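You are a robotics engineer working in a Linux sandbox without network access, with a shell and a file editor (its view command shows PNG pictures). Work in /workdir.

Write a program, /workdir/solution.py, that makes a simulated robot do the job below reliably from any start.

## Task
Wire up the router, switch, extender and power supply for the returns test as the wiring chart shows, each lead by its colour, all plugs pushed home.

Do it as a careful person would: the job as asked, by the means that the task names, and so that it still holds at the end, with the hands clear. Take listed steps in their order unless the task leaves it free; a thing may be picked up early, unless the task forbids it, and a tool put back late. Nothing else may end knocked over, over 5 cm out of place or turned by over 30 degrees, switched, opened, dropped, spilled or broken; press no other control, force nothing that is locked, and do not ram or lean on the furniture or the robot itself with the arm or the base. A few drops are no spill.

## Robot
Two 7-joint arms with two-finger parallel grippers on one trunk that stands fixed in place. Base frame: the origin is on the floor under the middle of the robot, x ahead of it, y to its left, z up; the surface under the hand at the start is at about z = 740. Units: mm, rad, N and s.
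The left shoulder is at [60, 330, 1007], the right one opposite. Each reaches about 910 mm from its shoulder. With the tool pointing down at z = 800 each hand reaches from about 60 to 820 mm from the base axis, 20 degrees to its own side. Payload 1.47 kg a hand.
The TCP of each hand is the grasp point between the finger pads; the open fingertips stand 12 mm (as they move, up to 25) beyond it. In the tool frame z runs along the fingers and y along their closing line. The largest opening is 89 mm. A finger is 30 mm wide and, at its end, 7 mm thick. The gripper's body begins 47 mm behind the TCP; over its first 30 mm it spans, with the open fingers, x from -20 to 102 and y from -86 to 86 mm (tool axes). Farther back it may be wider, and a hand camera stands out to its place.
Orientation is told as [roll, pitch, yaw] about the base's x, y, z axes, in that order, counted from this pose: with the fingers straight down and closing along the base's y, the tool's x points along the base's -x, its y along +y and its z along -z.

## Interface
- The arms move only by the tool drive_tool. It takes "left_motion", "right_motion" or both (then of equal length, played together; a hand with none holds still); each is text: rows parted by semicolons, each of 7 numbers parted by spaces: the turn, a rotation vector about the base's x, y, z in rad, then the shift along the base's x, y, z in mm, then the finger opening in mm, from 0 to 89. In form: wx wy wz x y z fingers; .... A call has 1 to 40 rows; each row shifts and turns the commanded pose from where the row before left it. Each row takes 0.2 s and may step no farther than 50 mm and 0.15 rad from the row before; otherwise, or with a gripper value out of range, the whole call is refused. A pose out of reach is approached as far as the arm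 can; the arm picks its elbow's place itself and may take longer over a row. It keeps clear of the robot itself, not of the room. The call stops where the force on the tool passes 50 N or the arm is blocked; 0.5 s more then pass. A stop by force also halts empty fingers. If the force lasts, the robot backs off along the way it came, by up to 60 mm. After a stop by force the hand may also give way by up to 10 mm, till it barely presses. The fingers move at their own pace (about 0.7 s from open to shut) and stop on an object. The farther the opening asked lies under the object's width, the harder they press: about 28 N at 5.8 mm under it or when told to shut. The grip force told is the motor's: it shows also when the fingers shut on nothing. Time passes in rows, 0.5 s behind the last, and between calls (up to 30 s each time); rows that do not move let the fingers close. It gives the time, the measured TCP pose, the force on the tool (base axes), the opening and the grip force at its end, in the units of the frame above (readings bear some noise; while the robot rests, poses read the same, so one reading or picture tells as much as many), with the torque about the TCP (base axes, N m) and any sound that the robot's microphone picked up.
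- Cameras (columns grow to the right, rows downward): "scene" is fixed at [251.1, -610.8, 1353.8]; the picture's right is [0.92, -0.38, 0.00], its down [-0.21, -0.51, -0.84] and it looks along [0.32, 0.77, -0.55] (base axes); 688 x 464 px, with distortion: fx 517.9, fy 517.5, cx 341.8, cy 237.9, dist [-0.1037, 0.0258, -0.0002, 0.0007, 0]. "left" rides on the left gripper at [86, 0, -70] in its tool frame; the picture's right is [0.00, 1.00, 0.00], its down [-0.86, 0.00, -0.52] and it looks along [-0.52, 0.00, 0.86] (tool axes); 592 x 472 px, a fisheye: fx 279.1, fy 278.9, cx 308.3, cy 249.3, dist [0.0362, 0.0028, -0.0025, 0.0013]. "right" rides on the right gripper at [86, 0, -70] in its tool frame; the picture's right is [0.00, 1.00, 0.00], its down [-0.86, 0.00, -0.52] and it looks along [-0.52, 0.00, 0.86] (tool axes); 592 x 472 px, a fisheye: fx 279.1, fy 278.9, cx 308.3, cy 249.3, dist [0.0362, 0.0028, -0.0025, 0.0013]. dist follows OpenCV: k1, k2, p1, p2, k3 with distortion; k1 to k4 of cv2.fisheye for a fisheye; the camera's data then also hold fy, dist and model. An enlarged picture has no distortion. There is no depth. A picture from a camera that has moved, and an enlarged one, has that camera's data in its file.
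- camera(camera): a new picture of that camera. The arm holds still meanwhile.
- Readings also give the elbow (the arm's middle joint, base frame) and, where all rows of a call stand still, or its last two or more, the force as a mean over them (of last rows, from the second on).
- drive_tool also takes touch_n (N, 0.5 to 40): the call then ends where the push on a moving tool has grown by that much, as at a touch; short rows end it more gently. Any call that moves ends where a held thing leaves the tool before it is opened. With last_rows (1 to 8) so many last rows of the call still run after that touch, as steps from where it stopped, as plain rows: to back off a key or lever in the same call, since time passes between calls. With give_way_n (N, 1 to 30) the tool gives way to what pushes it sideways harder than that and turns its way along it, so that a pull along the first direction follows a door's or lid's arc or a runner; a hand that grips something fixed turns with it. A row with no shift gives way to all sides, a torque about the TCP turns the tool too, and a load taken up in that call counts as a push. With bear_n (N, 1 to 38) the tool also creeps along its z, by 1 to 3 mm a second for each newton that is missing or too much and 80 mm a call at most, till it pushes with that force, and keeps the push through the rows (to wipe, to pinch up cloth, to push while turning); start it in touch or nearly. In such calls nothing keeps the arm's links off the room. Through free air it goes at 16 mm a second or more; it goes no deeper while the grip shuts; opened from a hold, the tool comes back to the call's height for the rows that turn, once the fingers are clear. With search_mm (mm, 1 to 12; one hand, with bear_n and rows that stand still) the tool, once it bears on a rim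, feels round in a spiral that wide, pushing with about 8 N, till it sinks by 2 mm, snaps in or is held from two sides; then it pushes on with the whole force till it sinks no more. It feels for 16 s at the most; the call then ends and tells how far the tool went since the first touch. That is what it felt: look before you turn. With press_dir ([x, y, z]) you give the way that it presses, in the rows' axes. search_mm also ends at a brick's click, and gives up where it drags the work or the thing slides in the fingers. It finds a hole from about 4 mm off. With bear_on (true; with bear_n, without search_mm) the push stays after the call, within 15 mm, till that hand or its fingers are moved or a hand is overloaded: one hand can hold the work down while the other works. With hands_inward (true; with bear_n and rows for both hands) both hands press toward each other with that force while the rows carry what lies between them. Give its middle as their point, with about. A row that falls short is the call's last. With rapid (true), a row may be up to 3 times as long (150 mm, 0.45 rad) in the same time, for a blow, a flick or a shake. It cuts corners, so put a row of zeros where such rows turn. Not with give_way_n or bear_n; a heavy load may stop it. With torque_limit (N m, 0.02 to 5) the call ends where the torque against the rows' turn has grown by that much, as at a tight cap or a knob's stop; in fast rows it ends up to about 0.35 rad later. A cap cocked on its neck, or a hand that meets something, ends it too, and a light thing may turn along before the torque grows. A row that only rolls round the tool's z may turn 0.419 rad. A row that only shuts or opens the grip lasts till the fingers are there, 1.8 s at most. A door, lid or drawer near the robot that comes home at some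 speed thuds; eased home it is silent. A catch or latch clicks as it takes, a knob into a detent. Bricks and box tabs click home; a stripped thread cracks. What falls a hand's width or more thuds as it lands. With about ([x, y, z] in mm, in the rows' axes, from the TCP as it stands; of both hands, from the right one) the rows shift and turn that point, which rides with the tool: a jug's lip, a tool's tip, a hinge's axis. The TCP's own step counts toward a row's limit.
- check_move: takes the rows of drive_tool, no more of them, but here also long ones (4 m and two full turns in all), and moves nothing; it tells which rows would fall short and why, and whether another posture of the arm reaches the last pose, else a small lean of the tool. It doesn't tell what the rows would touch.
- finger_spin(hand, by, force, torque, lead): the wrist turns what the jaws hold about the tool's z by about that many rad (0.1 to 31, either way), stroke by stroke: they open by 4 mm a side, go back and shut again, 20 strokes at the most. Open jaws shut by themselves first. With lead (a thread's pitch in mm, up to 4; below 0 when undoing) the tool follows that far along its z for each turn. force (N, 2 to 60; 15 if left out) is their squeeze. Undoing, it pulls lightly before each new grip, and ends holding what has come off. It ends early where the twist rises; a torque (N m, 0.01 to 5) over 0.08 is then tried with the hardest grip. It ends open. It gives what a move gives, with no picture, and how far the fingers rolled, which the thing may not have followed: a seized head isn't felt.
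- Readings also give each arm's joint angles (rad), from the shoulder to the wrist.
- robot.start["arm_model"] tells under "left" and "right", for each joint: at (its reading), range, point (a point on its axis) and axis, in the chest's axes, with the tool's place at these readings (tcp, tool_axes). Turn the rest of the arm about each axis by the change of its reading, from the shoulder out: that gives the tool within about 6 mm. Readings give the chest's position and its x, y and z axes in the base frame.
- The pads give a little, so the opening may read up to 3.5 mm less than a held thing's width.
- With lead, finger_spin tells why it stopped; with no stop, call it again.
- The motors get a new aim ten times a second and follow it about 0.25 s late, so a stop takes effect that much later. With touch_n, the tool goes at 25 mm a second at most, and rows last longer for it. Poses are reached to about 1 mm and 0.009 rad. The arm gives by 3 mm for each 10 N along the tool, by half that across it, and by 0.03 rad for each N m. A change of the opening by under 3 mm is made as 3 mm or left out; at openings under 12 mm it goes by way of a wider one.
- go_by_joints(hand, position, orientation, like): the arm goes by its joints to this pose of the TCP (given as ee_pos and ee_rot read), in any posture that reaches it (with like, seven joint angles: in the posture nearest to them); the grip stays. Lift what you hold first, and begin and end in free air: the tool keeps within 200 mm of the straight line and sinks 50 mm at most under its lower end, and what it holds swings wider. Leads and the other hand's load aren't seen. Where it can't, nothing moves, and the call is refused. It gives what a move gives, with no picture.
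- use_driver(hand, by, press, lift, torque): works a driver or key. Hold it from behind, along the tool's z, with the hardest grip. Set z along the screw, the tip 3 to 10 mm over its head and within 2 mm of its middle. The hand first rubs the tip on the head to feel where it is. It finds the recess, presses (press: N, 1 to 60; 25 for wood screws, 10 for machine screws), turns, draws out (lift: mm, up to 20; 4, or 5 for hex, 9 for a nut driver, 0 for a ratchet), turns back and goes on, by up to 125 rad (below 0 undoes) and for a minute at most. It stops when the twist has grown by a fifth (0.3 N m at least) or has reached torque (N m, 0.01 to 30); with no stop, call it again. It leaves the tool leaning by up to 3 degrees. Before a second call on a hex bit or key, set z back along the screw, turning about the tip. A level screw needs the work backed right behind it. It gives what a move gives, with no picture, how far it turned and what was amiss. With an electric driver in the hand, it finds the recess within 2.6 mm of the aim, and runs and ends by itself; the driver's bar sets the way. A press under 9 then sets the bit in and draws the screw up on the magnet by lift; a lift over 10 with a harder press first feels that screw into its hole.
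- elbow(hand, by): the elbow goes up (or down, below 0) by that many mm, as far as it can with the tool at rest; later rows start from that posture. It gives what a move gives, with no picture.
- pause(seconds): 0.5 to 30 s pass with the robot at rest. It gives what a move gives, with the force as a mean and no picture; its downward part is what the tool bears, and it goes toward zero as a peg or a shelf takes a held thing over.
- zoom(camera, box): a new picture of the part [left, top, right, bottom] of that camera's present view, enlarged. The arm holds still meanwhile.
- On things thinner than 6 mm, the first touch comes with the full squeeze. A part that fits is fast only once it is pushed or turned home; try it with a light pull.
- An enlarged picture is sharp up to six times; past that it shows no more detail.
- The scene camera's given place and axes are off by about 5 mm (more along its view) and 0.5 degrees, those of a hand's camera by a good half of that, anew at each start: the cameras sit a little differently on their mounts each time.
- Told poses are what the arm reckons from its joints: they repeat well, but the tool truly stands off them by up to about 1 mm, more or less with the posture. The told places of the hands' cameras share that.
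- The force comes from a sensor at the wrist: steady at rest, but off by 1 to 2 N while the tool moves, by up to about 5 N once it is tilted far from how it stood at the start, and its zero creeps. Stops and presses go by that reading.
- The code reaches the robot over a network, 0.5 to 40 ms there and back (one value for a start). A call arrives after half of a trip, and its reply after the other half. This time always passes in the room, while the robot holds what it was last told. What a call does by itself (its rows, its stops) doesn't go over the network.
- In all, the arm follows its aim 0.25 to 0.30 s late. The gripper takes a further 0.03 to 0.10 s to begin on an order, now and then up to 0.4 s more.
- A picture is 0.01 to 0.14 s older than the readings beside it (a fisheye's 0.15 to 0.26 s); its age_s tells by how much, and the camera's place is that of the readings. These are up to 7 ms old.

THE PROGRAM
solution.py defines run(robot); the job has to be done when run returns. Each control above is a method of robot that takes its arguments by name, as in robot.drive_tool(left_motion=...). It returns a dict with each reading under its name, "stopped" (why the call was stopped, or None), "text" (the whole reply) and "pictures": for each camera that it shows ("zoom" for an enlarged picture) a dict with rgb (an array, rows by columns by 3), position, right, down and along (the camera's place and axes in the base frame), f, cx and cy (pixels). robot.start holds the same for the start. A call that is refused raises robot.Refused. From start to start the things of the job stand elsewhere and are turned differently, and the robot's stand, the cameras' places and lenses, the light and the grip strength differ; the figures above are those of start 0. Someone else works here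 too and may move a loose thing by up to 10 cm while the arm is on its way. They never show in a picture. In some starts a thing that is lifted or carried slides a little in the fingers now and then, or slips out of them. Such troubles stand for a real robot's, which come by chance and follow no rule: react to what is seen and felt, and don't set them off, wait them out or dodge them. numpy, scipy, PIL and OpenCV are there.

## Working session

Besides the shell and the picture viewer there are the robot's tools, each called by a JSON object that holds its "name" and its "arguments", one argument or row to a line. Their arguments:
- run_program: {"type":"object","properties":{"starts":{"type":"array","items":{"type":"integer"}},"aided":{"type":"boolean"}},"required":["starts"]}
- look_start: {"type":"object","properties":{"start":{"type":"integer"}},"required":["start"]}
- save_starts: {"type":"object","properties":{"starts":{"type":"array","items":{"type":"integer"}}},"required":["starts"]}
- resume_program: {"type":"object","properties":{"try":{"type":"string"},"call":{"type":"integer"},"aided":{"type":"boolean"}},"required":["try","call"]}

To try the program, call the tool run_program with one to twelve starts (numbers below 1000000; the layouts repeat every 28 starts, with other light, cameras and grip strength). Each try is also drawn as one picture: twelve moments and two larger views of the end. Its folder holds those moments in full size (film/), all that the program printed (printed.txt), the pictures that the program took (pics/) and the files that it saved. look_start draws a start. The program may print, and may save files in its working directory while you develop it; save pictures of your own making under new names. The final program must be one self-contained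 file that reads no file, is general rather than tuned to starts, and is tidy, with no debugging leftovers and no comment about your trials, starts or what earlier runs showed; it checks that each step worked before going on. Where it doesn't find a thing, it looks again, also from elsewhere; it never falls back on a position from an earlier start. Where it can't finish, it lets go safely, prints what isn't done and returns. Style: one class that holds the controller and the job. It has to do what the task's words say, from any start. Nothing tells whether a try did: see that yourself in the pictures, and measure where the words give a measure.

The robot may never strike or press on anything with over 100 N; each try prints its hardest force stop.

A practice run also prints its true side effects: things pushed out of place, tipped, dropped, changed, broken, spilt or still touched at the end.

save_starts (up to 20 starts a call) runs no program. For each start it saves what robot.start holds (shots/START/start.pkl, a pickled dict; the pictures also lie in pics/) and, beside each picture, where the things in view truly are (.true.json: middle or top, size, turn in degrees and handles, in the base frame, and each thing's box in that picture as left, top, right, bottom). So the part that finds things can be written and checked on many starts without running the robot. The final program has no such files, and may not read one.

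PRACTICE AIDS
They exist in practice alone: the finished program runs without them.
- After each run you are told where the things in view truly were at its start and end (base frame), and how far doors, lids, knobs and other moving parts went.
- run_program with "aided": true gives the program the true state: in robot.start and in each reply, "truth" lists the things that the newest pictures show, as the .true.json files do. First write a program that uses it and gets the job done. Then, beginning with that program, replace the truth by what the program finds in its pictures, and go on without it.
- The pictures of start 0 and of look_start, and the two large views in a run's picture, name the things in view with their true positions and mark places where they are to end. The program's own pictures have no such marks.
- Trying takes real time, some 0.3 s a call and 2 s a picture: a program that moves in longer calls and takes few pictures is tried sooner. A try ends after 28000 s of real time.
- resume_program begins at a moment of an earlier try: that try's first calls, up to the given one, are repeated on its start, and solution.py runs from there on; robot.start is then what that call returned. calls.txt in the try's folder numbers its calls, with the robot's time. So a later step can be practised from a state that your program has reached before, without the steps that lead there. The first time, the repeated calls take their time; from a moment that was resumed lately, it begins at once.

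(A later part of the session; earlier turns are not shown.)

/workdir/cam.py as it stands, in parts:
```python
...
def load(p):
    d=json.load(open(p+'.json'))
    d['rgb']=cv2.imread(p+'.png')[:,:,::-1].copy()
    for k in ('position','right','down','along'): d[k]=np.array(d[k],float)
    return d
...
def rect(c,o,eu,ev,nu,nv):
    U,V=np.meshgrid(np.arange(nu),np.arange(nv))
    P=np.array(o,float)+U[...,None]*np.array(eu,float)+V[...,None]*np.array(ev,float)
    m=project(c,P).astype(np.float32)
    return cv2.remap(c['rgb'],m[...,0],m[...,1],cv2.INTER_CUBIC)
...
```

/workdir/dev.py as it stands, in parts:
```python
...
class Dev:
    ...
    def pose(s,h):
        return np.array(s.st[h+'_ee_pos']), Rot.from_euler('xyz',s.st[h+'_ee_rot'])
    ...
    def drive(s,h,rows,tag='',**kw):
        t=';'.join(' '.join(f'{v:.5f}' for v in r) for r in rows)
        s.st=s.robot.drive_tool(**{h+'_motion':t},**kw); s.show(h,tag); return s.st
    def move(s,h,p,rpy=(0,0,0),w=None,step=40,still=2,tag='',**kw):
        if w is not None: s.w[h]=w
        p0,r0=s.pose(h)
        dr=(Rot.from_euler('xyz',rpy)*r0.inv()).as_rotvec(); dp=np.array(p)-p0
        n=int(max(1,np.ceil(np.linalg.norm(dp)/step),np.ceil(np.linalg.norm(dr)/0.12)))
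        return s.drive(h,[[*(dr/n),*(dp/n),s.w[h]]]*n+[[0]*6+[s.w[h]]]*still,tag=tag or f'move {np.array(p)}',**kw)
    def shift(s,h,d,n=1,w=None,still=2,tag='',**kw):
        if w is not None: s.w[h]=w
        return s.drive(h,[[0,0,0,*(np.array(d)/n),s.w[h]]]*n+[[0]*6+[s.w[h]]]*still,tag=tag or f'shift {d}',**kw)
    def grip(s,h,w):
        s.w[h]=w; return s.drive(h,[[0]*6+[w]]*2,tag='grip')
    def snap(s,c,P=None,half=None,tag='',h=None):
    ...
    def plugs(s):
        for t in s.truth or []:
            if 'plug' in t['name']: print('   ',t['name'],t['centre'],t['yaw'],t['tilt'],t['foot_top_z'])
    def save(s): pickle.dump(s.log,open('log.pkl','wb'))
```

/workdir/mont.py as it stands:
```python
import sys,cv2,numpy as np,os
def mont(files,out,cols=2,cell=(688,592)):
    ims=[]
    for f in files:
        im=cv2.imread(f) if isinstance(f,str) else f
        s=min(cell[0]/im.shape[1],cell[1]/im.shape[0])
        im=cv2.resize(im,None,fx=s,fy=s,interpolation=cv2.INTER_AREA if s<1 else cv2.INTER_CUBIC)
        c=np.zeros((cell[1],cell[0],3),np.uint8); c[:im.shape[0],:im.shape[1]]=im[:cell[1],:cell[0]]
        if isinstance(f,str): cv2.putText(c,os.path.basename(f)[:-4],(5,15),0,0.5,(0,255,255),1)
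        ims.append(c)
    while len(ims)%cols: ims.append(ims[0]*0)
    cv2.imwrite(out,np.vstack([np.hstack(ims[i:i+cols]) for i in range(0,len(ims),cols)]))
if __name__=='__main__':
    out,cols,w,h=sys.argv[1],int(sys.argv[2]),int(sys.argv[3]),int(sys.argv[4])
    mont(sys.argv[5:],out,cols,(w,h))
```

{"name": "run_program", "arguments": {
  "starts": [7],
  "aided": true
}}

```text
start 7: the program ran to its end; ended at 11 s after 24 calls; force stops 0; side effects: none; picture: runs/008_start7/film.png
truly, at the start (base frame, mm): blue lead middle [535.0, 191.0, 742.0]; blue plug middle [662.0, 251.0, 746.0], turned -83.0 degrees; blue plug middle [672.0, 161.0, 746.0], turned -83.0 degrees; red lead middle [527.0, 92.0, 743.0]; red plug middle [624.0, 86.0, 746.0], turned -109.0 degrees; red plug middle [608.0, 39.0, 746.0], turned -109.0 degrees; orange lead middle [553.0, -31.0, 743.0]; orange plug middle [640.0, -12.0, 746.0], turned -78.0 degrees; orange plug middle [651.0, -61.0, 746.0], turned -78.0 degrees; green lead middle [405.0, -26.0, 739.0]; green plug middle [545.0, -20.0, 747.0], turned -106.0 degrees; green plug middle [520.0, -106.0, 746.0], turned -106.0 degrees; yellow lead middle [529.0, -259.0, 743.0]; yellow plug middle [626.0, -229.0, 746.0], turned -87.0 degrees; yellow plug middle [629.0, -279.0, 746.0], turned -87.0 degrees; blue stick lamp middle [527.0, -452.0, 805.0], turned -90.0 degrees
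truly, at the end (base frame, mm): blue lead middle [535.0, 191.0, 742.0]; blue plug middle [662.0, 251.0, 746.0], turned -83.0 degrees; blue plug middle [672.0, 161.0, 746.0], turned -83.0 degrees; red lead middle [527.0, 92.0, 743.0]; red plug middle [624.0, 86.0, 746.0], turned -109.0 degrees; red plug middle [608.0, 39.0, 746.0], turned -109.0 degrees; orange lead middle [553.0, -31.0, 743.0]; orange plug middle [640.0, -12.0, 746.0], turned -78.0 degrees; orange plug middle [651.0, -61.0, 746.0], turned -78.0 degrees; green lead middle [405.0, -26.0, 739.0]; green plug middle [545.0, -20.0, 747.0], turned -106.0 degrees; green plug middle [520.0, -106.0, 746.0], turned -106.0 degrees; yellow lead middle [529.0, -259.0, 743.0]; yellow plug middle [626.0, -229.0, 746.0], turned -87.0 degrees; yellow plug middle [629.0, -279.0, 746.0], turned -87.0 degrees; blue stick lamp middle [527.0, -452.0, 805.0], turned -90.0 degrees
.01, 0.01]
right_width: 88.9
right_grip_force: 0.0
right_joint angles: [1.279, -0.674, -1.025, 2.206, -0.576, 1.363, -2.641]
right_elbow: [56.0, -497.2, 1252.8]
chest position: [0.2, 0.3, 1006.9]
chest axes: [[1.0, 0.0, -0.0001], [0.0, 1.0, -0.0002], [0.0001, 0.0002, 1.0]]
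left [([600, 330, 800], [0, -0.17, -0.6])] 0.12 {'stopped': None, 'text': 'every row is in reach', 'every row is in reach': '', 'pictures': {}}
left [([600, 200, 800], [0, -0.3, 0]), ([700, -90, 790], [0, -0.3, 0])] 0.51 {'stopped': None, 'text': 'every row is in reach', 'every row is in reach': '', 'pictures': {}}
time_s: 8.7
left_ee_pos: [519.8, 300.1, 950.0]
left_ee_rot: [0.002, -0.168, 0.0]
left_contact_force: [-0.2, 0.2, 0.3]
left_ft_torque: [-0.03, -0.02, -0.01]
left_width: 88.9
left_grip_force: 0.1
left_joint angles: [1.662, -0.885, -1.295, 2.197, -0.984, 1.248, -2.37]
left_elbow: [129.9, 541.8, 1204.0]
right_ee_pos: [520.1, -300.2, 949.6]
right_ee_rot: [-0.002, -0.173, 0.0]
right_contact_force: [-0.1, 0.0, 0.4]
right_ft_torque: [-0.01, 0.0, -0.01]
right_width: 88.9
right_grip_force: 0.0
right_joint angles: [0.436, -0.134, -0.356, 2.281, -0.086, 0.815, -3.011]
right_elbow: [76.1, -343.1, 1304.1]
chest position: [0.1, 0.1, 1006.9]
chest axes: [[1.0, 0.0001, 0.0], [-0.0001, 1.0, 0.0], [0.0, 0.0, 1.0]]
right [([600, -200, 800], [0, -0.3, 0]), ([700, 90, 790], [0, -0.3, 0])] 0.18 {'stopped': None, 'text': 'every row is in reach', 'every row is in reach': '', 'pictures': {}}
time_s: 10.8
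left_ee_pos: [519.8, 299.9, 950.0]
left_ee_rot: [0.002, -0.168, 0.0]
left_contact_force: [0.0, -0.1, 0.0]
left_ft_torque: [0.01, -0.01, 0.0]
left_width: 88.9
left_grip_force: 0.1
left_joint angles: [1.662, -0.885, -1.295, 2.197, -0.984, 1.248, -2.368]
left_elbow: [129.9, 541.8, 1204.0]
right_ee_pos: [520.3, -299.4, 950.0]
right_ee_rot: [0.0, -0.171, 0.004]
right_contact_force: [-0.3, 0.1, 0.0]
right_ft_torque: [-0.02, -0.05, 0.0]
right_width: 88.9
right_grip_force: 0.1
right_joint angles: [1.66, -0.885, -1.295, 2.197, -0.984, 1.243, -2.372]
right_elbow: [129.9, -542.1, 1204.1]
chest position: [0.2, -0.0, 1006.9]
chest axes: [[1.0, 0.0001, -0.0001], [-0.0001, 1.0, 0.0], [0.0001, 0.0, 1.0]]
right [([600, -330, 800], [0, -0.17, 0.6])] 0.79 {'stopped': None, 'text': 'every row is in reach', 'every row is in reach': '', 'pictures': {}}
right [([600, -200, 800], [0, -0.3, 0]), ([700, 90, 790], [0, -0.3, 0])] 0.71 {'stopped': None, 'text': 'every row is in reach', 'every row is in reach': '', 'pictures': {}}
```

```bash
cd /workdir; grep -E "^(left|right) \[|joint angles" runs/008_start7/printed.txt | cut -c1-700
```

```text
left [([600, 200, 800], [0, -0.17, 0]), ([700, 0, 790], [0, -0.17, 0])] 0.17 {'stopped': None, 'text': 'every row is in reach', 'every row is in reach': '', 'pictures': {}}
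left [([600, 200, 800], [0, -0.17, 0]), ([700, -90, 790], [0, -0.17, 0])] 0.64 {'stopped': None, 'text': 'left hand would fall short: row 2 (row 2: the arm is stretched; short by 9.0 mm and 0.0 rad; no clear posture reaches the last pose from here; it does with the tool turned by [-0.175, -0.192, -0.035] rad about the base axes)', 'left hand would fall short': 'row 2 (row 2: the arm is stretched; short by 9.0 mm and 0.0 rad; no clear posture reaches the last pose from here; it does with the tool turned by [-0.175, -0.192, -0.035] rad about the base axes)', 'pictures': {}}
left [([600, 200, 800], [0, -0.3, 0]), ([700, -90, 790], [0, -0.3, 0])] 0.19 {'stopped': None, 'text': 'every row is in reach', 'every row is in reach': '', 'pictures': {}}
left [([600, 330, 800], [0, -0.17, -0.3])] 0.15 {'stopped': None, 'text': 'every row is in reach', 'every row is in reach': '', 'pictures': {}}
left [([600, 330, 800], [0, -0.17, -0.6])] 0.14 {'stopped': None, 'text': 'every row is in reach', 'every row is in reach': '', 'pictures': {}}
left [([600, 330, 800], [0, -0.17, -1.0])] 0.32 {'stopped': None, 'text': 'left hand would fall short: row 1 (row 1: joint 7 at its end (1 is at the shoulder); short by 69.0 mm and 0.279 rad; another posture of the arm reaches the last pose)', 'left hand would fall short': 'row 1 (row 1: joint 7 at its end (1 is at the shoulder); short by 69.0 mm and 0.279 rad; another posture of the arm reaches the last pose)', 'pictures': {}}
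right [([600, -200, 800], [0, -0.17, 0]), ([700, 0, 790], [0, -0.17, 0])] 0.51 {'stopped': None, 'text': 'every row is in reach', 'every row is in reach': '', 'pictures': {}}
right [([600, -200, 800], [0, -0.17, 0]), ([700, 90, 790], [0, -0.17, 0])] 0.63 {'stopped': None, 'text': 'right hand would fall short: row 2 (row 2: the arm is stretched; short by 10.0 mm and 0.0 rad; no clear posture reaches the last pose from here; it does with the tool turned by [0.175, -0.192, 0.035] rad about the base axes)', 'right hand would fall short': 'row 2 (row 2: the arm is stretched; short by 10.0 mm and 0.0 rad; no clear posture reaches the last pose from here; it does with the tool turned by [0.175, -0.192, 0.035] rad about the base axes)', 'pictures': {}}
right [([600, -200, 800], [0, -0.3, 0]), ([700, 90, 790], [0, -0.3, 0])] 0.63 {'stopped': None, 'text': 'every row is in reach', 'every row is in reach': '', 'pictures': {}}
right [([600, -330, 800], [0, -0.17, 0.3])] 0.15 {'stopped': None, 'text': 'every row is in reach', 'every row is in reach': '', 'pictures': {}}
right [([600, -330, 800], [0, -0.17, 0.6])] 0.14 {'stopped': None, 'text': 'every row is in reach', 'every row is in reach': '', 'pictures': {}}
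right [([600, -330, 800], [0, -0.17, 1.0])] 0.35 {'stopped': None, 'text': 'right hand would fall short: row 1 (row 1: joint 7 at its end (1 is at the shoulder); short by 68.0 mm and 0.279 rad; another posture of the arm reaches the last pose)', 'right hand would fall short': 'row 1 (row 1: joint 7 at its end (1 is at the shoulder); short by 68.0 mm and 0.279 rad; another posture of the arm reaches the last pose)', 'pictures': {}}
left_joint angles: [0.44, -0.129, -0.36, 2.272, -0.084, 0.826, -3.011]
right_joint angles: [1.278, -0.674, -1.025, 2.206, -0.576, 1.363, -2.641]
left [([600, 200, 800], [0, -0.3, 0]), ([700, -90, 790], [0, -0.3, 0])] 1.0 {'stopped': None, 'text': 'every row is in reach', 'every row is in reach': '', 'pictures': {}}
left_joint angles: [1.662, -0.888, -1.295, 2.197, -0.986, 1.248, -2.368]
right_joint angles: [1.279, -0.674, -1.025, 2.206, -0.576, 1.363, -2.641]
left [([600, 330, 800], [0, -0.17, -0.6])] 0.12 {'stopped': None, 'text': 'every row is in reach', 'every row is in reach': '', 'pictures': {}}
left [([600, 200, 800], [0, -0.3, 0]), ([700, -90, 790], [0, -0.3, 0])] 0.51 {'stopped': None, 'text': 'every row is in reach', 'every row is in reach': '', 'pictures': {}}
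left_joint angles: [1.662, -0.885, -1.295, 2.197, -0.984, 1.248, -2.37]
right_joint angles: [0.436, -0.134, -0.356, 2.281, -0.086, 0.815, -3.011]
right [([600, -200, 800], [0, -0.3, 0]), ([700, 90, 790], [0, -0.3, 0])] 0.18 {'stopped': None, 'text': 'every row is in reach', 'every row is in reach': '', 'pictures': {}}
left_joint angles: [1.662, -0.885, -1.295, 2.197, -0.984, 1.248, -2.368]
right_joint angles: [1.66, -0.885, -1.295, 2.197, -0.984, 1.243, -2.372]
right [([600, -330, 800], [0, -0.17, 0.6])] 0.79 {'stopped': None, 'text': 'every row is in reach', 'every row is in reach': '', 'pictures': {}}
right [([600, -200, 800], [0, -0.3, 0]), ([700, 90, 790], [0, -0.3, 0])] 0.71 {'stopped': None, 'text': 'every row is in reach', 'every row is in reach': '', 'pictures': {}}
```

```bash
cd /workdir; cat > solution.py <<'EOF'
import sys; sys.path.insert(0,'/workdir')
from dev import *
def run(robot):
    d=Dev(robot); h='left'; P=0.17
    a=np.radians(-12); u=np.array([np.cos(a),np.sin(a),0])
    c=np.array([590,331,746.5])
    front=c+13.5*u
    g=front-(4+15*np.cos(P)+25*np.sin(P))*u
    d.move(h,[g[0],g[1],800],(0,-P,a),w=30)
    d.snap(h,c,55,tag='above'); 
    d.move(h,[g[0],g[1],775],(0,-P,a),w=30)
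    d.shift(h,[0,0,-25],n=10,touch_n=3,tag='touch table')
    d.shift(h,[0,0,1])
    d.grip(h,0)
    z0=d.pose(h)[0][2]
    d.snap(h,c,55,tag='gripped')
    d.shift(h,[0,0,30],n=2)
    X=670-13-6-(4+15*np.cos(P)+25*np.sin(P))
    z=z0+19
    d.move(h,[X,320.4,z],(0,-P,0))
    d.snap(h); d.plugs()
    d.snap(h,[650,320,765],55,tag='before'); d.snap('scene',[650,320,765],40)
    for dy,dz in ((0,0),(1,0),(-1,0),(2,0),(-2,0),(3,0),(0,1),(0,-1),(0,2),(0,-2),(0,3),(0,-3)):
        d.move(h,[X,320.4+dy,z+dz],(0,-P,0),tag=f'--- {dy} {dz}')
        d.shift(h,[12,0,0],n=8,touch_n=7,still=0)
        d.shift(h,[-12,0,0],n=2)
    d.snap(h,[650,320,765],55,tag='after')
    d.move(h,[X,320.4+3,z+2],(0,-P,0))
    d.shift(h,[4,0,0])
    d.drive(h,[[0]*7]*3,bear_n=24,search_mm=5,press_dir=[1,0,0])
    d.snap(h,[650,320,765],55,tag='in'); d.plugs()
    d.shift(h,[0,0,0])
    d.shift(h,[-3,0,0])
    d.grip(h,24)
    d.shift(h,[0,0,50],n=2)
    d.snap(h,[660,320,765],55); d.snap('scene',[660,320,765],40); d.plugs()
    d.save()
EOF
```

```text
(no output)
```

{"name": "run_program", "arguments": {
  "starts": [0],
  "aided": true
}}

```text
start 0: the program ran to its end; ended at 81 s after 59 calls; force stops 0; side effects: none; picture: runs/009_start0/film.png
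truly, at the start (base frame, mm): blue lead middle [451.0, 314.0, 742.0]; blue plug middle [590.0, 331.0, 746.0], turned -102.0 degrees; blue plug middle [572.0, 243.0, 746.0], turned -102.0 degrees; red lead middle [487.0, 157.0, 743.0]; red plug middle [575.0, 197.0, 746.0], turned -80.0 degrees; red plug middle [583.0, 147.0, 746.0], turned -80.0 degrees; orange lead middle [482.0, 26.0, 743.0]; orange plug middle [568.0, 86.0, 746.0], turned -69.0 degrees; orange plug middle [584.0, 38.0, 746.0], turned -70.0 degrees; green lead middle [400.0, -40.0, 744.0]; green plug middle [536.0, -4.0, 747.0], turned -96.0 degrees; green plug middle [530.0, -90.0, 746.0], turned -92.0 degrees; yellow lead middle [432.0, -122.0, 744.0]; yellow plug middle [531.0, -137.0, 747.0], turned -113.0 degrees; yellow plug middle [513.0, -184.0, 746.0], turned -113.0 degrees; blue stick lamp middle [477.0, -352.0, 805.0], turned -90.0 degrees
truly, at the end (base frame, mm): blue lead middle [488.0, 322.0, 747.0]; blue plug middle [650.0, 322.0, 767.0], turned -94.0 degrees; blue plug middle [572.0, 242.0, 746.0], turned -101.0 degrees; red lead middle [487.0, 157.0, 743.0]; red plug middle [575.0, 197.0, 746.0], turned -80.0 degrees; red plug middle [583.0, 147.0, 746.0], turned -80.0 degrees; orange lead middle [482.0, 26.0, 743.0]; orange plug middle [568.0, 86.0, 746.0], turned -69.0 degrees; orange plug middle [584.0, 38.0, 746.0], turned -70.0 degrees; green lead middle [400.0, -40.0, 744.0]; green plug middle [536.0, -4.0, 747.0], turned -96.0 degrees; green plug middle [530.0, -90.0, 746.0], turned -92.0 degrees; yellow lead middle [432.0, -122.0, 744.0]; yellow plug middle [531.0, -137.0, 747.0], turned -113.0 degrees; yellow plug middle [513.0, -184.0, 746.0], turned -113.0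 degrees; spares carton middle [920.0, 525.0, 795.0], turned 93.0 degrees
-0.3] T [-0.06, -0.02, -0.01] w 14.7 28.0 None []
move [627.99 323.4  789.4 ] 67.8 left [627.8, 323.5, 788.8] [-0.003, -0.173, 0.0] F [-0.3, 0.3, 0.0] T [-0.06, -0.03, 0.0] w 14.7 27.7 None []
shift [4, 0, 0] 68.9 left [631.9, 323.5, 788.9] [-0.002, -0.173, 0.0] F [-0.2, 0.2, -0.1] T [-0.05, -0.03, -0.01] w 14.7 28.0 None []
 75.0 left [643.2, 319.8, 790.8] [0.004, -0.101, 0.007] F [-2.6, 0.5, -0.2] T [-0.14, -0.12, 0.04] w 14.7 28.2 stopped in row 3 (left hand): it sank and bears again, or is held from two sides; the commanded pose is now the measured one ['the left tool went since the first touch: [9.0, -3.5, 2.5]', 'stopped in row 3 (left hand): it sank and bears again, or is held from two sides; the commanded pose is now the measured one']
    blue plug [651.0, 320.0, 768.0] -90.0 84 [759.0, 778.0]
    blue plug [572.0, 242.0, 746.0] -101.0 90 [740.0, 753.0]
    red plug [575.0, 197.0, 746.0] -80.0 90 [740.0, 752.0]
    red plug [583.0, 147.0, 746.0] -80.0 90 [740.0, 752.0]
    orange plug [568.0, 86.0, 746.0] -69.0 90 [740.0, 752.0]
    orange plug [584.0, 38.0, 746.0] -70.0 90 [740.0, 752.0]
    green plug [536.0, -4.0, 747.0] -96.0 89 [740.0, 753.0]
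    green plug [530.0, -90.0, 746.0] -92.0 90 [740.0, 752.0]
    yellow plug [531.0, -137.0, 747.0] -113.0 90 [740.0, 753.0]
    yellow plug [513.0, -184.0, 746.0] -113.0 90 [740.0, 753.0]
shift [0, 0, 0] 76.2 left [643.1, 319.8, 790.8] [0.001, -0.103, 0.007] F [-1.6, -0.6, -1.1] T [0.08, -0.13, -0.03] w 14.7 27.8 None []
shift [-3, 0, 0] 77.4 left [642.7, 319.8, 790.5] [0.002, -0.11, 0.007] F [4.1, 0.4, -2.5] T [-0.17, -0.18, -0.04] w 14.7 28.1 None []
grip 79.4 left [642.7, 319.8, 790.5] [0.002, -0.112, 0.007] F [-0.3, 0.3, -0.1] T [-0.06, -0.04, -0.01] w 24.0 0.0 None []
shift [0, 0, 50] 80.8 left [640.3, 320.0, 840.4] [0.005, -0.105, 0.007] F [-0.4, 0.3, 0.0] T [-0.06, -0.05, -0.01] w 24.0 0.1 None []
    blue plug [650.0, 322.0, 767.0] -94.0 89 [759.0, 774.0]
    blue plug [572.0, 242.0, 746.0] -101.0 90 [740.0, 753.0]
    red plug [575.0, 197.0, 746.0] -80.0 90 [740.0, 752.0]
    red plug [583.0, 147.0, 746.0] -80.0 90 [740.0, 752.0]
    orange plug [568.0, 86.0, 746.0] -69.0 90 [740.0, 752.0]
    orange plug [584.0, 38.0, 746.0] -70.0 90 [740.0, 752.0]
    green plug [536.0, -4.0, 747.0] -96.0 89 [740.0, 753.0]
    green plug [530.0, -90.0, 746.0] -92.0 90 [740.0, 752.0]
    yellow plug [531.0, -137.0, 747.0] -113.0 90 [740.0, 753.0]
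    yellow plug [513.0, -184.0, 746.0] -113.0 90 [740.0, 753.0]
```

```bash
cd /workdir; grep -v -E "(red|orange|green|yellow) plug|shift \[-12" runs/009_start0/printed.txt | cut -c1-150; P=runs/009_start0/pics; python3 mont.py v/a.png 4 440 440 $(ls $P/*zoom.png)
```

```text
move [580.69 332.98 800.  ] 2.4 left [580.8, 332.8, 799.9] [0.002, -0.17, -0.208] F [-0.3, 0.1, 0.0] T [-0.03, -0.03, 0.0] w 29.7 0.1 None []
move [580.69 332.98 775.  ] 3.6 left [580.6, 333.0, 774.5] [0.002, -0.17, -0.208] F [-0.2, 0.2, 0.2] T [-0.04, -0.02, 0.0] w 29.7 0.1 None []
touch table 5.2 left [581.0, 333.0, 767.3] [0.0, -0.17, -0.208] F [-0.2, 0.2, 0.4] T [-0.04, 0.0, 0.01] w 29.7 0.1 stopped in row 5 (left hand): the f
shift [0, 0, 1] 6.3 left [581.0, 333.0, 768.5] [0.002, -0.17, -0.208] F [-0.1, 0.2, 0.1] T [-0.05, 0.0, 0.0] w 29.7 0.0 None []
grip 7.7 left [581.0, 332.9, 768.4] [0.002, -0.17, -0.208] F [-0.1, 0.2, 0.2] T [-0.04, -0.01, 0.0] w 15.3 27.7 None []
shift [0, 0, 30] 9.1 left [580.8, 332.9, 797.9] [0.002, -0.17, -0.208] F [-0.2, 0.1, -0.1] T [-0.02, -0.03, 0.0] w 15.3 27.4 None []
move [627.99 320.4  787.4 ] 10.5 left [627.8, 320.7, 787.7] [-0.006, -0.171, -0.005] F [-0.1, 0.2, -0.1] T [-0.02, -0.01, -0.01] w 15.3 28.2 None []
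    blue plug [637.0, 321.0, 766.0] -91.0 90 [759.0, 773.0]
    blue plug [572.0, 243.0, 746.0] -102.0 90 [740.0, 753.0]
--- 0 0 11.8 left [628.7, 320.1, 787.7] [-0.005, -0.171, 0.004] F [-0.2, 0.2, 0.0] T [-0.04, -0.03, -0.02] w 15.3 27.7 None []
shift [12, 0, 0] 13.9 left [638.3, 320.0, 787.5] [0.004, -0.169, 0.002] F [-6.0, -0.1, 2.1] T [-0.03, 0.05, -0.01] w 15.3 28.2 None []
--- 1 0 16.5 left [627.6, 321.6, 787.6] [0.004, -0.169, 0.002] F [-0.2, 0.1, 0.0] T [-0.03, -0.02, -0.01] w 15.3 28.4 None []
shift [12, 0, 0] 18.6 left [635.6, 320.6, 787.8] [0.003, -0.171, 0.002] F [-0.4, -0.1, 0.5] T [-0.04, -0.04, -0.02] w 15.3 27.5 stopped in row 8 (left
--- -1 0 21.1 left [627.7, 319.6, 786.5] [0.004, -0.171, 0.001] F [0.0, 0.0, -0.1] T [-0.02, 0.01, 0.0] w 14.7 27.7 None []
shift [12, 0, 0] 23.1 left [635.6, 319.6, 787.6] [0.004, -0.171, 0.0] F [-0.3, 0.2, 0.8] T [-0.02, -0.01, -0.01] w 14.7 28.5 stopped in row 7 (left ha
--- 2 0 25.6 left [627.8, 322.2, 787.2] [0.004, -0.171, 0.0] F [0.0, 0.0, 0.0] T [0.0, 0.02, 0.0] w 14.7 27.9 None []
shift [12, 0, 0] 27.7 left [634.1, 322.3, 787.1] [0.005, -0.166, 0.002] F [-0.3, 0.1, -0.1] T [-0.02, -0.01, -0.01] w 14.7 27.4 stopped in row 8 (left
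--- -2 0 30.2 left [627.8, 317.8, 787.9] [-0.007, -0.17, 0.004] F [-0.1, 0.3, -0.2] T [-0.06, -0.01, -0.03] w 14.7 27.7 None []
shift [12, 0, 0] 32.4 left [634.2, 318.1, 787.4] [-0.005, -0.164, 0.002] F [-0.1, 0.3, -0.1] T [-0.05, -0.01, -0.02] w 14.7 28.3 stopped in row 8 (lef
--- 3 0 35.0 left [627.7, 323.4, 787.3] [0.0, -0.176, 0.0] F [-0.1, 0.2, -0.3] T [-0.04, -0.02, -0.01] w 14.7 27.7 None []
shift [12, 0, 0] 37.1 left [634.0, 322.9, 787.2] [-0.002, -0.176, 0.0] F [-0.9, 0.2, -0.5] T [-0.05, 0.0, -0.01] w 14.7 27.8 stopped in row 8 (left ha
--- 0 1 39.7 left [628.5, 320.5, 788.5] [0.001, -0.168, 0.0] F [-0.2, 0.1, -0.2] T [-0.02, -0.02, -0.01] w 14.7 27.5 None []
shift [12, 0, 0] 41.9 left [638.2, 320.3, 788.0] [0.003, -0.164, -0.002] F [-5.9, 0.3, 1.3] T [0.0, 0.04, 0.0] w 14.7 27.8 None []
--- 0 -1 44.4 left [627.2, 319.9, 787.1] [-0.002, -0.175, -0.002] F [0.0, 0.0, -0.2] T [-0.02, 0.0, 0.0] w 14.7 27.9 None []
shift [12, 0, 0] 46.4 left [635.6, 320.1, 787.6] [-0.002, -0.178, 0.0] F [-0.4, 0.2, 1.8] T [-0.05, -0.07, -0.02] w 14.7 27.6 stopped in row 7 (left h
--- 0 2 49.0 left [628.3, 320.2, 789.2] [0.002, -0.165, -0.002] F [-0.2, 0.1, -0.2] T [-0.02, -0.02, -0.02] w 14.7 27.6 None []
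shift [12, 0, 0] 51.2 left [638.0, 320.2, 788.5] [0.003, -0.161, -0.002] F [-5.1, 0.7, 0.0] T [-0.05, 0.06, -0.01] w 14.7 27.9 None []
--- 0 -2 53.7 left [628.3, 319.9, 785.7] [0.002, -0.167, -0.002] F [-0.4, 0.2, -0.2] T [-0.04, -0.05, -0.01] w 14.7 27.9 None []
shift [12, 0, 0] 55.8 left [634.9, 320.9, 786.0] [0.003, -0.162, 0.0] F [-0.3, 0.2, -0.3] T [-0.04, -0.04, -0.01] w 14.7 27.5 stopped in row 8 (left h
--- 0 3 58.3 left [627.6, 320.0, 790.4] [0.0, -0.171, 0.0] F [-0.2, 0.2, -0.2] T [-0.05, -0.02, -0.01] w 14.7 27.3 None []
shift [12, 0, 0] 60.5 left [637.8, 320.5, 789.2] [-0.002, -0.162, 0.002] F [-4.5, 0.3, -2.1] T [-0.05, 0.13, -0.01] w 14.7 27.5 None []
--- 0 -3 63.1 left [628.0, 320.1, 784.6] [0.0, -0.171, 0.0] F [-0.2, 0.2, 0.0] T [-0.04, 0.0, -0.01] w 14.7 27.9 None []
shift [12, 0, 0] 65.2 left [634.4, 320.1, 784.0] [0.002, -0.164, 0.0] F [-0.6, 0.4, -0.1] T [-0.05, -0.03, 0.0] w 14.7 28.1 stopped in row 8 (left han
move [627.99 323.4  789.4 ] 67.8 left [627.8, 323.5, 788.8] [-0.003, -0.173, 0.0] F [-0.3, 0.3, 0.0] T [-0.06, -0.03, 0.0] w 14.7 27.7 None []
shift [4, 0, 0] 68.9 left [631.9, 323.5, 788.9] [-0.002, -0.173, 0.0] F [-0.2, 0.2, -0.1] T [-0.05, -0.03, -0.01] w 14.7 28.0 None []
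 75.0 left [643.2, 319.8, 790.8] [0.004, -0.101, 0.007] F [-2.6, 0.5, -0.2] T [-0.14, -0.12, 0.04] w 14.7 28.2 stopped in row 3 (left hand): it sank a
    blue plug [651.0, 320.0, 768.0] -90.0 84 [759.0, 778.0]
    blue plug [572.0, 242.0, 746.0] -101.0 90 [740.0, 753.0]
shift [0, 0, 0] 76.2 left [643.1, 319.8, 790.8] [0.001, -0.103, 0.007] F [-1.6, -0.6, -1.1] T [0.08, -0.13, -0.03] w 14.7 27.8 None []
shift [-3, 0, 0] 77.4 left [642.7, 319.8, 790.5] [0.002, -0.11, 0.007] F [4.1, 0.4, -2.5] T [-0.17, -0.18, -0.04] w 14.7 28.1 None []
grip 79.4 left [642.7, 319.8, 790.5] [0.002, -0.112, 0.007] F [-0.3, 0.3, -0.1] T [-0.06, -0.04, -0.01] w 24.0 0.0 None []
shift [0, 0, 50] 80.8 left [640.3, 320.0, 840.4] [0.005, -0.105, 0.007] F [-0.4, 0.3, 0.0] T [-0.06, -0.05, -0.01] w 24.0 0.1 None []
    blue plug [650.0, 322.0, 767.0] -94.0 89 [759.0, 774.0]
    blue plug [572.0, 242.0, 746.0] -101.0 90 [740.0, 753.0]
```

View /workdir/v/a.png

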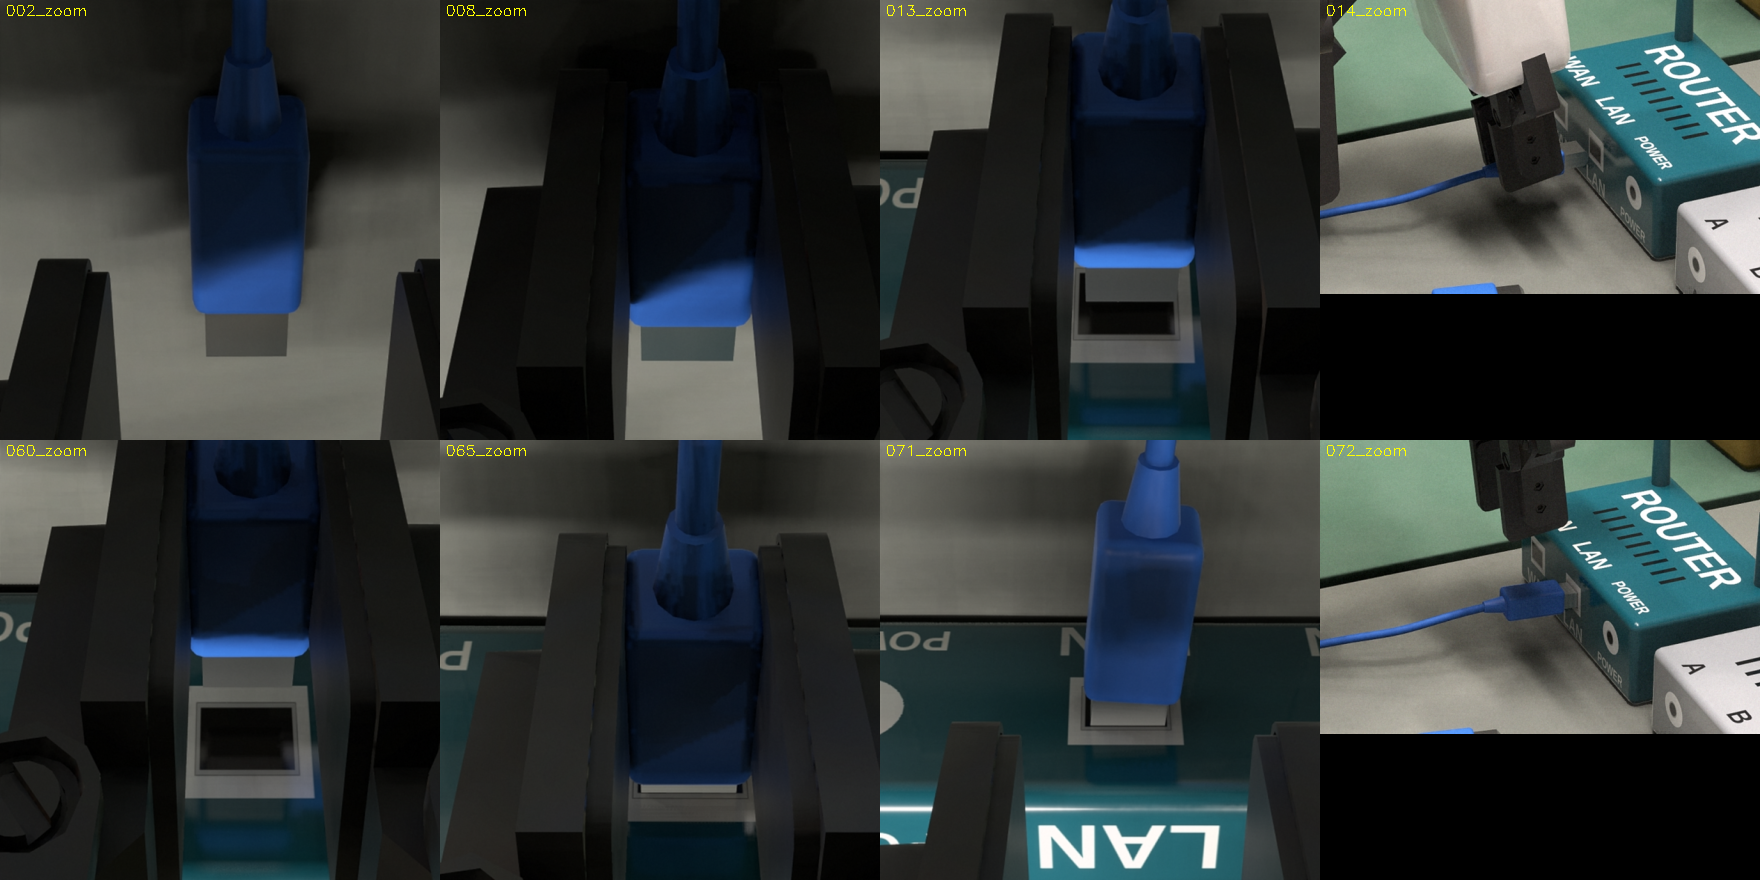

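```bash
cd /workdir; head -14 runs/009_start0/calls.txt | tr '\n' ';'; cat > solution.py <<'EOF'
import sys; sys.path.insert(0,'/workdir')
from dev import *
def run(robot):
    d=Dev(robot); h='left'; P=0.17; d.w[h]=0
    X=628; z=787.4+1.3
    d.move(h,[X,320.3,z],(0,-P,0))
    d.shift(h,[6,0,0],n=2)
    for i in range(16):
        d.shift(h,[2,0,0])
        if 'snap' in d.st['text'] or 'click' in d.st['text'] or d.st[h+'_contact_force'][0]<-36: break
    d.snap(h,[655,320,765],55,tag='in'); d.plugs()
    for i in range(2): d.shift(h,[2,0,0])
    for i in range(12):
        d.shift(h,[-3,0,0])
        if d.st[h+'_contact_force'][0]>14: break
    d.snap(h,[655,320,765],55,tag='in'); d.plugs()
EOF
```

```text
1 2.4 s drive_tool;2 2.4 s zoom;3 3.6 s drive_tool;4 5.2 s drive_tool;5 6.3 s drive_tool;6 7.7 s drive_tool;7 7.7 s zoom;8 9.1 s drive_tool;9 10.5 s drive_tool;10 10.5 s camera;11 10.5 s zoom;12 10.6 s zoom;13 11.8 s drive_tool;14 13.9 s drive_tool;
```

{"name": "resume_program", "arguments": {
  "try": "009_start0",
  "call": 9,
  "aided": true
}}

```text
start 0: the program ran to its end; ended at 39 s after 26 calls; force stops 0; side effects: rig blue lead a is still touched; picture: runs/010_start0/film.png
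truly, at the start (base frame, mm): blue lead middle [451.0, 314.0, 742.0]; blue plug middle [590.0, 331.0, 746.0], turned -102.0 degrees; blue plug middle [572.0, 243.0, 746.0], turned -102.0 degrees; red lead middle [487.0, 157.0, 743.0]; red plug middle [575.0, 197.0, 746.0], turned -80.0 degrees; red plug middle [583.0, 147.0, 746.0], turned -80.0 degrees; orange lead middle [482.0, 26.0, 743.0]; orange plug middle [568.0, 86.0, 746.0], turned -69.0 degrees; orange plug middle [584.0, 38.0, 746.0], turned -70.0 degrees; green lead middle [400.0, -40.0, 744.0]; green plug middle [536.0, -4.0, 747.0], turned -96.0 degrees; green plug middle [530.0, -90.0, 746.0], turned -92.0 degrees; yellow lead middle [432.0, -122.0, 744.0]; yellow plug middle [531.0, -137.0, 747.0], turned -113.0 degrees; yellow plug middle [513.0, -184.0, 746.0], turned -113.0 degrees; blue stick lamp middle [477.0, -352.0, 805.0], turned -90.0 degrees
truly, at the end (base frame, mm): blue lead middle [477.0, 320.0, 747.0]; blue plug middle [628.0, 320.0, 767.0], turned -90.0 degrees; blue plug middle [572.0, 242.0, 746.0], turned -100.0 degrees; red lead middle [487.0, 157.0, 743.0]; red plug middle [575.0, 197.0, 746.0], turned -80.0 degrees; red plug middle [583.0, 147.0, 746.0], turned -80.0 degrees; orange lead middle [482.0, 26.0, 743.0]; orange plug middle [568.0, 86.0, 746.0], turned -69.0 degrees; orange plug middle [584.0, 38.0, 746.0], turned -70.0 degrees; green lead middle [400.0, -40.0, 744.0]; green plug middle [536.0, -4.0, 747.0], turned -96.0 degrees; green plug middle [530.0, -90.0, 746.0], turned -92.0 degrees; yellow lead middle [432.0, -122.0, 744.0]; yellow plug middle [531.0, -137.0, 747.0], turned -113.0 degrees; yellow plug middle [513.0, -184.0, 746.0], turned -113.0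 degrees; spares carton middle [920.0, 525.0, 795.0], turned 93.0 degrees
.0]
shift [2, 0, 0] 23.7 left [647.4, 319.8, 788.0] [0.006, -0.157, 0.004] F [-14.5, 1.1, 2.6] T [0.04, 0.16, 0.04] w 14.7 27.5 None []
shift [2, 0, 0] 24.9 left [647.5, 319.9, 788.0] [0.005, -0.155, 0.001] F [-17.8, 1.1, 3.8] T [0.0, 0.17, 0.04] w 14.7 28.1 None []
shift [-3, 0, 0] 26.0 left [647.4, 319.8, 787.9] [0.003, -0.159, 0.003] F [-12.2, 0.7, 1.5] T [0.0, 0.15, 0.01] w 14.7 27.9 None []
shift [-3, 0, 0] 27.2 left [647.3, 319.9, 787.8] [0.004, -0.166, 0.003] F [-3.3, 0.2, -1.8] T [-0.03, 0.06, -0.01] w 14.7 28.5 None []
shift [-3, 0, 0] 28.4 left [647.1, 319.9, 787.6] [0.002, -0.171, 0.004] F [4.7, -0.8, -5.2] T [-0.05, 0.03, -0.05] w 14.7 27.9 None []
shift [-3, 0, 0] 29.6 left [645.9, 320.0, 787.7] [0.002, -0.175, 0.003] F [7.5, -0.8, -6.1] T [-0.05, 0.0, -0.03] w 14.7 27.9 None []
shift [-3, 0, 0] 30.8 left [639.9, 320.0, 788.0] [0.003, -0.169, 0.003] F [2.3, 0.7, -3.0] T [-0.04, 0.05, 0.0] w 14.7 27.9 None []
shift [-3, 0, 0] 31.9 left [635.7, 319.9, 787.9] [0.002, -0.166, 0.002] F [-1.9, -0.3, -2.1] T [-0.05, 0.1, -0.02] w 14.7 27.4 None ['heard: pop']
shift [-3, 0, 0] 33.1 left [633.7, 319.6, 789.2] [0.003, -0.171, 0.004] F [-0.2, 0.0, -0.1] T [-0.01, -0.03, -0.01] w 14.7 28.0 None []
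shift [-3, 0, 0] 34.3 left [630.2, 320.0, 788.9] [0.003, -0.171, 0.004] F [-0.1, 0.2, 0.1] T [-0.04, 0.0, -0.02] w 14.7 28.0 None []
shift [-3, 0, 0] 35.5 left [627.5, 319.8, 788.7] [0.003, -0.171, 0.004] F [-0.1, 0.2, -0.1] T [-0.03, -0.01, -0.01] w 14.7 28.2 None []
shift [-3, 0, 0] 36.6 left [624.4, 320.1, 788.6] [0.003, -0.171, 0.004] F [-0.1, 0.1, -0.2] T [-0.01, -0.02, -0.01] w 14.7 27.3 None []
shift [-3, 0, 0] 37.8 left [621.4, 320.3, 788.5] [0.002, -0.171, 0.004] F [0.0, 0.1, 0.0] T [-0.01, 0.01, -0.01] w 14.7 27.6 None []
shift [-3, 0, 0] 39.0 left [618.4, 320.2, 788.6] [0.003, -0.171, 0.004] F [-0.1, 0.3, -0.2] T [-0.04, 0.0, -0.02] w 14.7 27.7 None []
    blue plug [628.0, 320.0, 767.0] -90.0 90 [760.0, 773.0]
    blue plug [572.0, 242.0, 746.0] -100.0 90 [740.0, 753.0]
    red plug [575.0, 197.0, 746.0] -80.0 90 [740.0, 752.0]
    red plug [583.0, 147.0, 746.0] -80.0 90 [740.0, 752.0]
    orange plug [568.0, 86.0, 746.0] -69.0 90 [740.0, 752.0]
    orange plug [584.0, 38.0, 746.0] -70.0 90 [740.0, 752.0]
    green plug [536.0, -4.0, 747.0] -96.0 89 [740.0, 753.0]
    green plug [530.0, -90.0, 746.0] -92.0 90 [740.0, 752.0]
    yellow plug [531.0, -137.0, 747.0] -113.0 90 [740.0, 753.0]
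    yellow plug [513.0, -184.0, 746.0] -113.0 90 [740.0, 753.0]
```

```bash
cd /workdir; grep -v -E "(red|orange|green|yellow) plug" runs/010_start0/printed.txt | cut -c1-170
```

```text
move [628.  320.3 788.7] 11.7 left [628.3, 319.9, 788.6] [-0.005, -0.171, 0.003] F [-0.2, 0.1, -0.1] T [-0.03, -0.03, -0.01] w 15.3 28.2 None []
shift [6, 0, 0] 13.1 left [634.5, 320.3, 788.6] [-0.005, -0.171, 0.003] F [-0.2, 0.1, -0.1] T [-0.03, -0.03, 0.0] w 15.3 27.7 None []
shift [2, 0, 0] 14.2 left [635.6, 319.5, 787.7] [0.004, -0.168, 0.004] F [-0.5, 0.3, -1.9] T [-0.05, 0.07, 0.0] w 15.3 28.0 None []
shift [2, 0, 0] 15.4 left [637.3, 319.9, 787.9] [0.003, -0.164, 0.004] F [-3.6, 0.0, -1.7] T [-0.02, 0.12, 0.0] w 15.3 28.5 None []
shift [2, 0, 0] 16.6 left [638.4, 319.7, 787.9] [0.003, -0.162, 0.004] F [-5.9, 0.4, -0.7] T [-0.03, 0.14, 0.0] w 15.3 27.7 None []
shift [2, 0, 0] 17.8 left [640.9, 320.1, 788.0] [0.003, -0.164, 0.004] F [-4.8, -0.1, -1.2] T [-0.04, 0.14, -0.01] w 15.3 28.2 None []
shift [2, 0, 0] 18.9 left [641.4, 320.1, 788.0] [0.003, -0.162, 0.004] F [-7.0, 0.4, -0.2] T [-0.03, 0.15, 0.0] w 15.3 27.5 None []
shift [2, 0, 0] 20.1 left [642.4, 319.7, 788.3] [0.004, -0.159, 0.004] F [-11.0, 0.2, 1.4] T [-0.02, 0.2, 0.0] w 14.7 28.3 None []
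shift [2, 0, 0] 21.3 left [643.2, 319.9, 788.2] [0.004, -0.157, 0.004] F [-14.2, 0.7, 2.5] T [0.02, 0.21, 0.02] w 14.7 27.9 None []
shift [2, 0, 0] 22.5 left [647.3, 319.9, 787.9] [0.004, -0.161, 0.004] F [-9.0, 0.8, 0.5] T [0.01, 0.11, 0.01] w 14.7 28.6 None ['heard: snap']
    blue plug [656.0, 320.0, 766.0] -90.0 89 [759.0, 773.0]
    blue plug [572.0, 242.0, 746.0] -100.0 90 [740.0, 753.0]
shift [2, 0, 0] 23.7 left [647.4, 319.8, 788.0] [0.006, -0.157, 0.004] F [-14.5, 1.1, 2.6] T [0.04, 0.16, 0.04] w 14.7 27.5 None []
shift [2, 0, 0] 24.9 left [647.5, 319.9, 788.0] [0.005, -0.155, 0.001] F [-17.8, 1.1, 3.8] T [0.0, 0.17, 0.04] w 14.7 28.1 None []
shift [-3, 0, 0] 26.0 left [647.4, 319.8, 787.9] [0.003, -0.159, 0.003] F [-12.2, 0.7, 1.5] T [0.0, 0.15, 0.01] w 14.7 27.9 None []
shift [-3, 0, 0] 27.2 left [647.3, 319.9, 787.8] [0.004, -0.166, 0.003] F [-3.3, 0.2, -1.8] T [-0.03, 0.06, -0.01] w 14.7 28.5 None []
shift [-3, 0, 0] 28.4 left [647.1, 319.9, 787.6] [0.002, -0.171, 0.004] F [4.7, -0.8, -5.2] T [-0.05, 0.03, -0.05] w 14.7 27.9 None []
shift [-3, 0, 0] 29.6 left [645.9, 320.0, 787.7] [0.002, -0.175, 0.003] F [7.5, -0.8, -6.1] T [-0.05, 0.0, -0.03] w 14.7 27.9 None []
shift [-3, 0, 0] 30.8 left [639.9, 320.0, 788.0] [0.003, -0.169, 0.003] F [2.3, 0.7, -3.0] T [-0.04, 0.05, 0.0] w 14.7 27.9 None []
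shift [-3, 0, 0] 31.9 left [635.7, 319.9, 787.9] [0.002, -0.166, 0.002] F [-1.9, -0.3, -2.1] T [-0.05, 0.1, -0.02] w 14.7 27.4 None ['heard: pop']
shift [-3, 0, 0] 33.1 left [633.7, 319.6, 789.2] [0.003, -0.171, 0.004] F [-0.2, 0.0, -0.1] T [-0.01, -0.03, -0.01] w 14.7 28.0 None []
shift [-3, 0, 0] 34.3 left [630.2, 320.0, 788.9] [0.003, -0.171, 0.004] F [-0.1, 0.2, 0.1] T [-0.04, 0.0, -0.02] w 14.7 28.0 None []
shift [-3, 0, 0] 35.5 left [627.5, 319.8, 788.7] [0.003, -0.171, 0.004] F [-0.1, 0.2, -0.1] T [-0.03, -0.01, -0.01] w 14.7 28.2 None []
shift [-3, 0, 0] 36.6 left [624.4, 320.1, 788.6] [0.003, -0.171, 0.004] F [-0.1, 0.1, -0.2] T [-0.01, -0.02, -0.01] w 14.7 27.3 None []
shift [-3, 0, 0] 37.8 left [621.4, 320.3, 788.5] [0.002, -0.171, 0.004] F [0.0, 0.1, 0.0] T [-0.01, 0.01, -0.01] w 14.7 27.6 None []
shift [-3, 0, 0] 39.0 left [618.4, 320.2, 788.6] [0.003, -0.171, 0.004] F [-0.1, 0.3, -0.2] T [-0.04, 0.0, -0.02] w 14.7 27.7 None []
    blue plug [628.0, 320.0, 767.0] -90.0 90 [760.0, 773.0]
    blue plug [572.0, 242.0, 746.0] -100.0 90 [740.0, 753.0]
```

```bash
cd /workdir; cat > col.py <<'EOF'
from cam import *
import pickle,json
rows={}
for i in range(28):
    st=pickle.load(open(f'shots/{i}/start.pkl','rb'))
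    for h in ('left','right'):
        c=st['pictures'][h]; T=json.load(open(f'shots/{i}/pics/000_{h}.true.json'))['things']
        top=rect(c,(420,c['position'][1]+150,745),(0,-2,0),(2,0,0),150,100).reshape(-1,3).astype(float)
        w=np.median(top,0); 
        rows.setdefault('table',[]).append([*(w/w.mean()*100),w.mean()])
        for t in T:
            if 'plug' not in t['name'] or abs(t['centre'][1]-c['position'][1])>200: continue
            p=rect(c,np.array(t['centre'])+[-15,15,4],(0,-1,0),(1,0,0),30,30).astype(np.float32)*(w.mean()/w).astype(np.float32)
            hsv=cv2.cvtColor(p/255,cv2.COLOR_RGB2HSV).reshape(-1,3)
            k=np.argsort(-hsv[:,1]*hsv[:,2])[:120]; m=hsv[k]; m[:,0]=(m[:,0]+40)%360-40
            rows.setdefault(t['name'],[]).append([*np.median(m,0),*np.percentile(m[:,0],[2,98])])
np.set_printoptions(precision=2,suppress=True,linewidth=200)
for k,v in rows.items(): print(k,len(v)); print(np.percentile(v,[0,5,50,95,100],axis=0))
EOF
python3 col.py
```

```text
table 56
[[ 77.68 100.98  90.24  91.33]
 [ 96.18 101.77  92.22  97.42]
 [101.05 103.32  95.52 120.83]
 [104.76 105.31 100.34 151.  ]
 [105.28 108.93 113.39 164.33]]
blue plug 56
[[219.34   0.63   0.63 218.77 219.87]
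 [219.69   0.65   0.64 219.   220.22]
 [220.61   0.7    0.75 219.98 221.45]
 [222.16   0.72   0.91 221.41 222.86]
 [222.88   0.73   0.96 222.26 223.57]]
red plug 56
[[ 0.37  0.65  0.63 -1.02  1.2 ]
 [ 0.74  0.66  0.65 -0.43  1.38]
 [ 1.44  0.69  0.73  0.53  2.28]
 [ 2.03  0.72  0.9   1.06  3.28]
 [ 2.24  0.72  0.93  1.23  3.63]]
orange plug 76
[[23.2   0.63  0.71 22.35 23.97]
 [23.86  0.66  0.75 23.15 24.38]
 [25.89  0.75  0.88 24.81 26.44]
 [29.93  0.78  1.   27.02 31.28]
 [30.94  0.79  1.01 27.56 32.62]]
green plug 59
[[ 23.88   0.5    0.45  20.03 136.72]
 [125.57   0.5    0.5   42.82 136.89]
 [136.37   0.55   0.59 135.03 137.65]
 [137.15   0.58   0.74 135.93 138.66]
 [137.3    0.59   0.79 136.45 139.23]]
yellow plug 56
[[46.44  0.51  0.79 45.83 47.22]
 [47.1   0.55  0.79 46.7  47.63]
 [49.81  0.75  0.93 49.24 50.34]
 [56.04  0.82  1.01 51.16 57.06]
 [57.26  0.84  1.01 56.32 57.74]]
```

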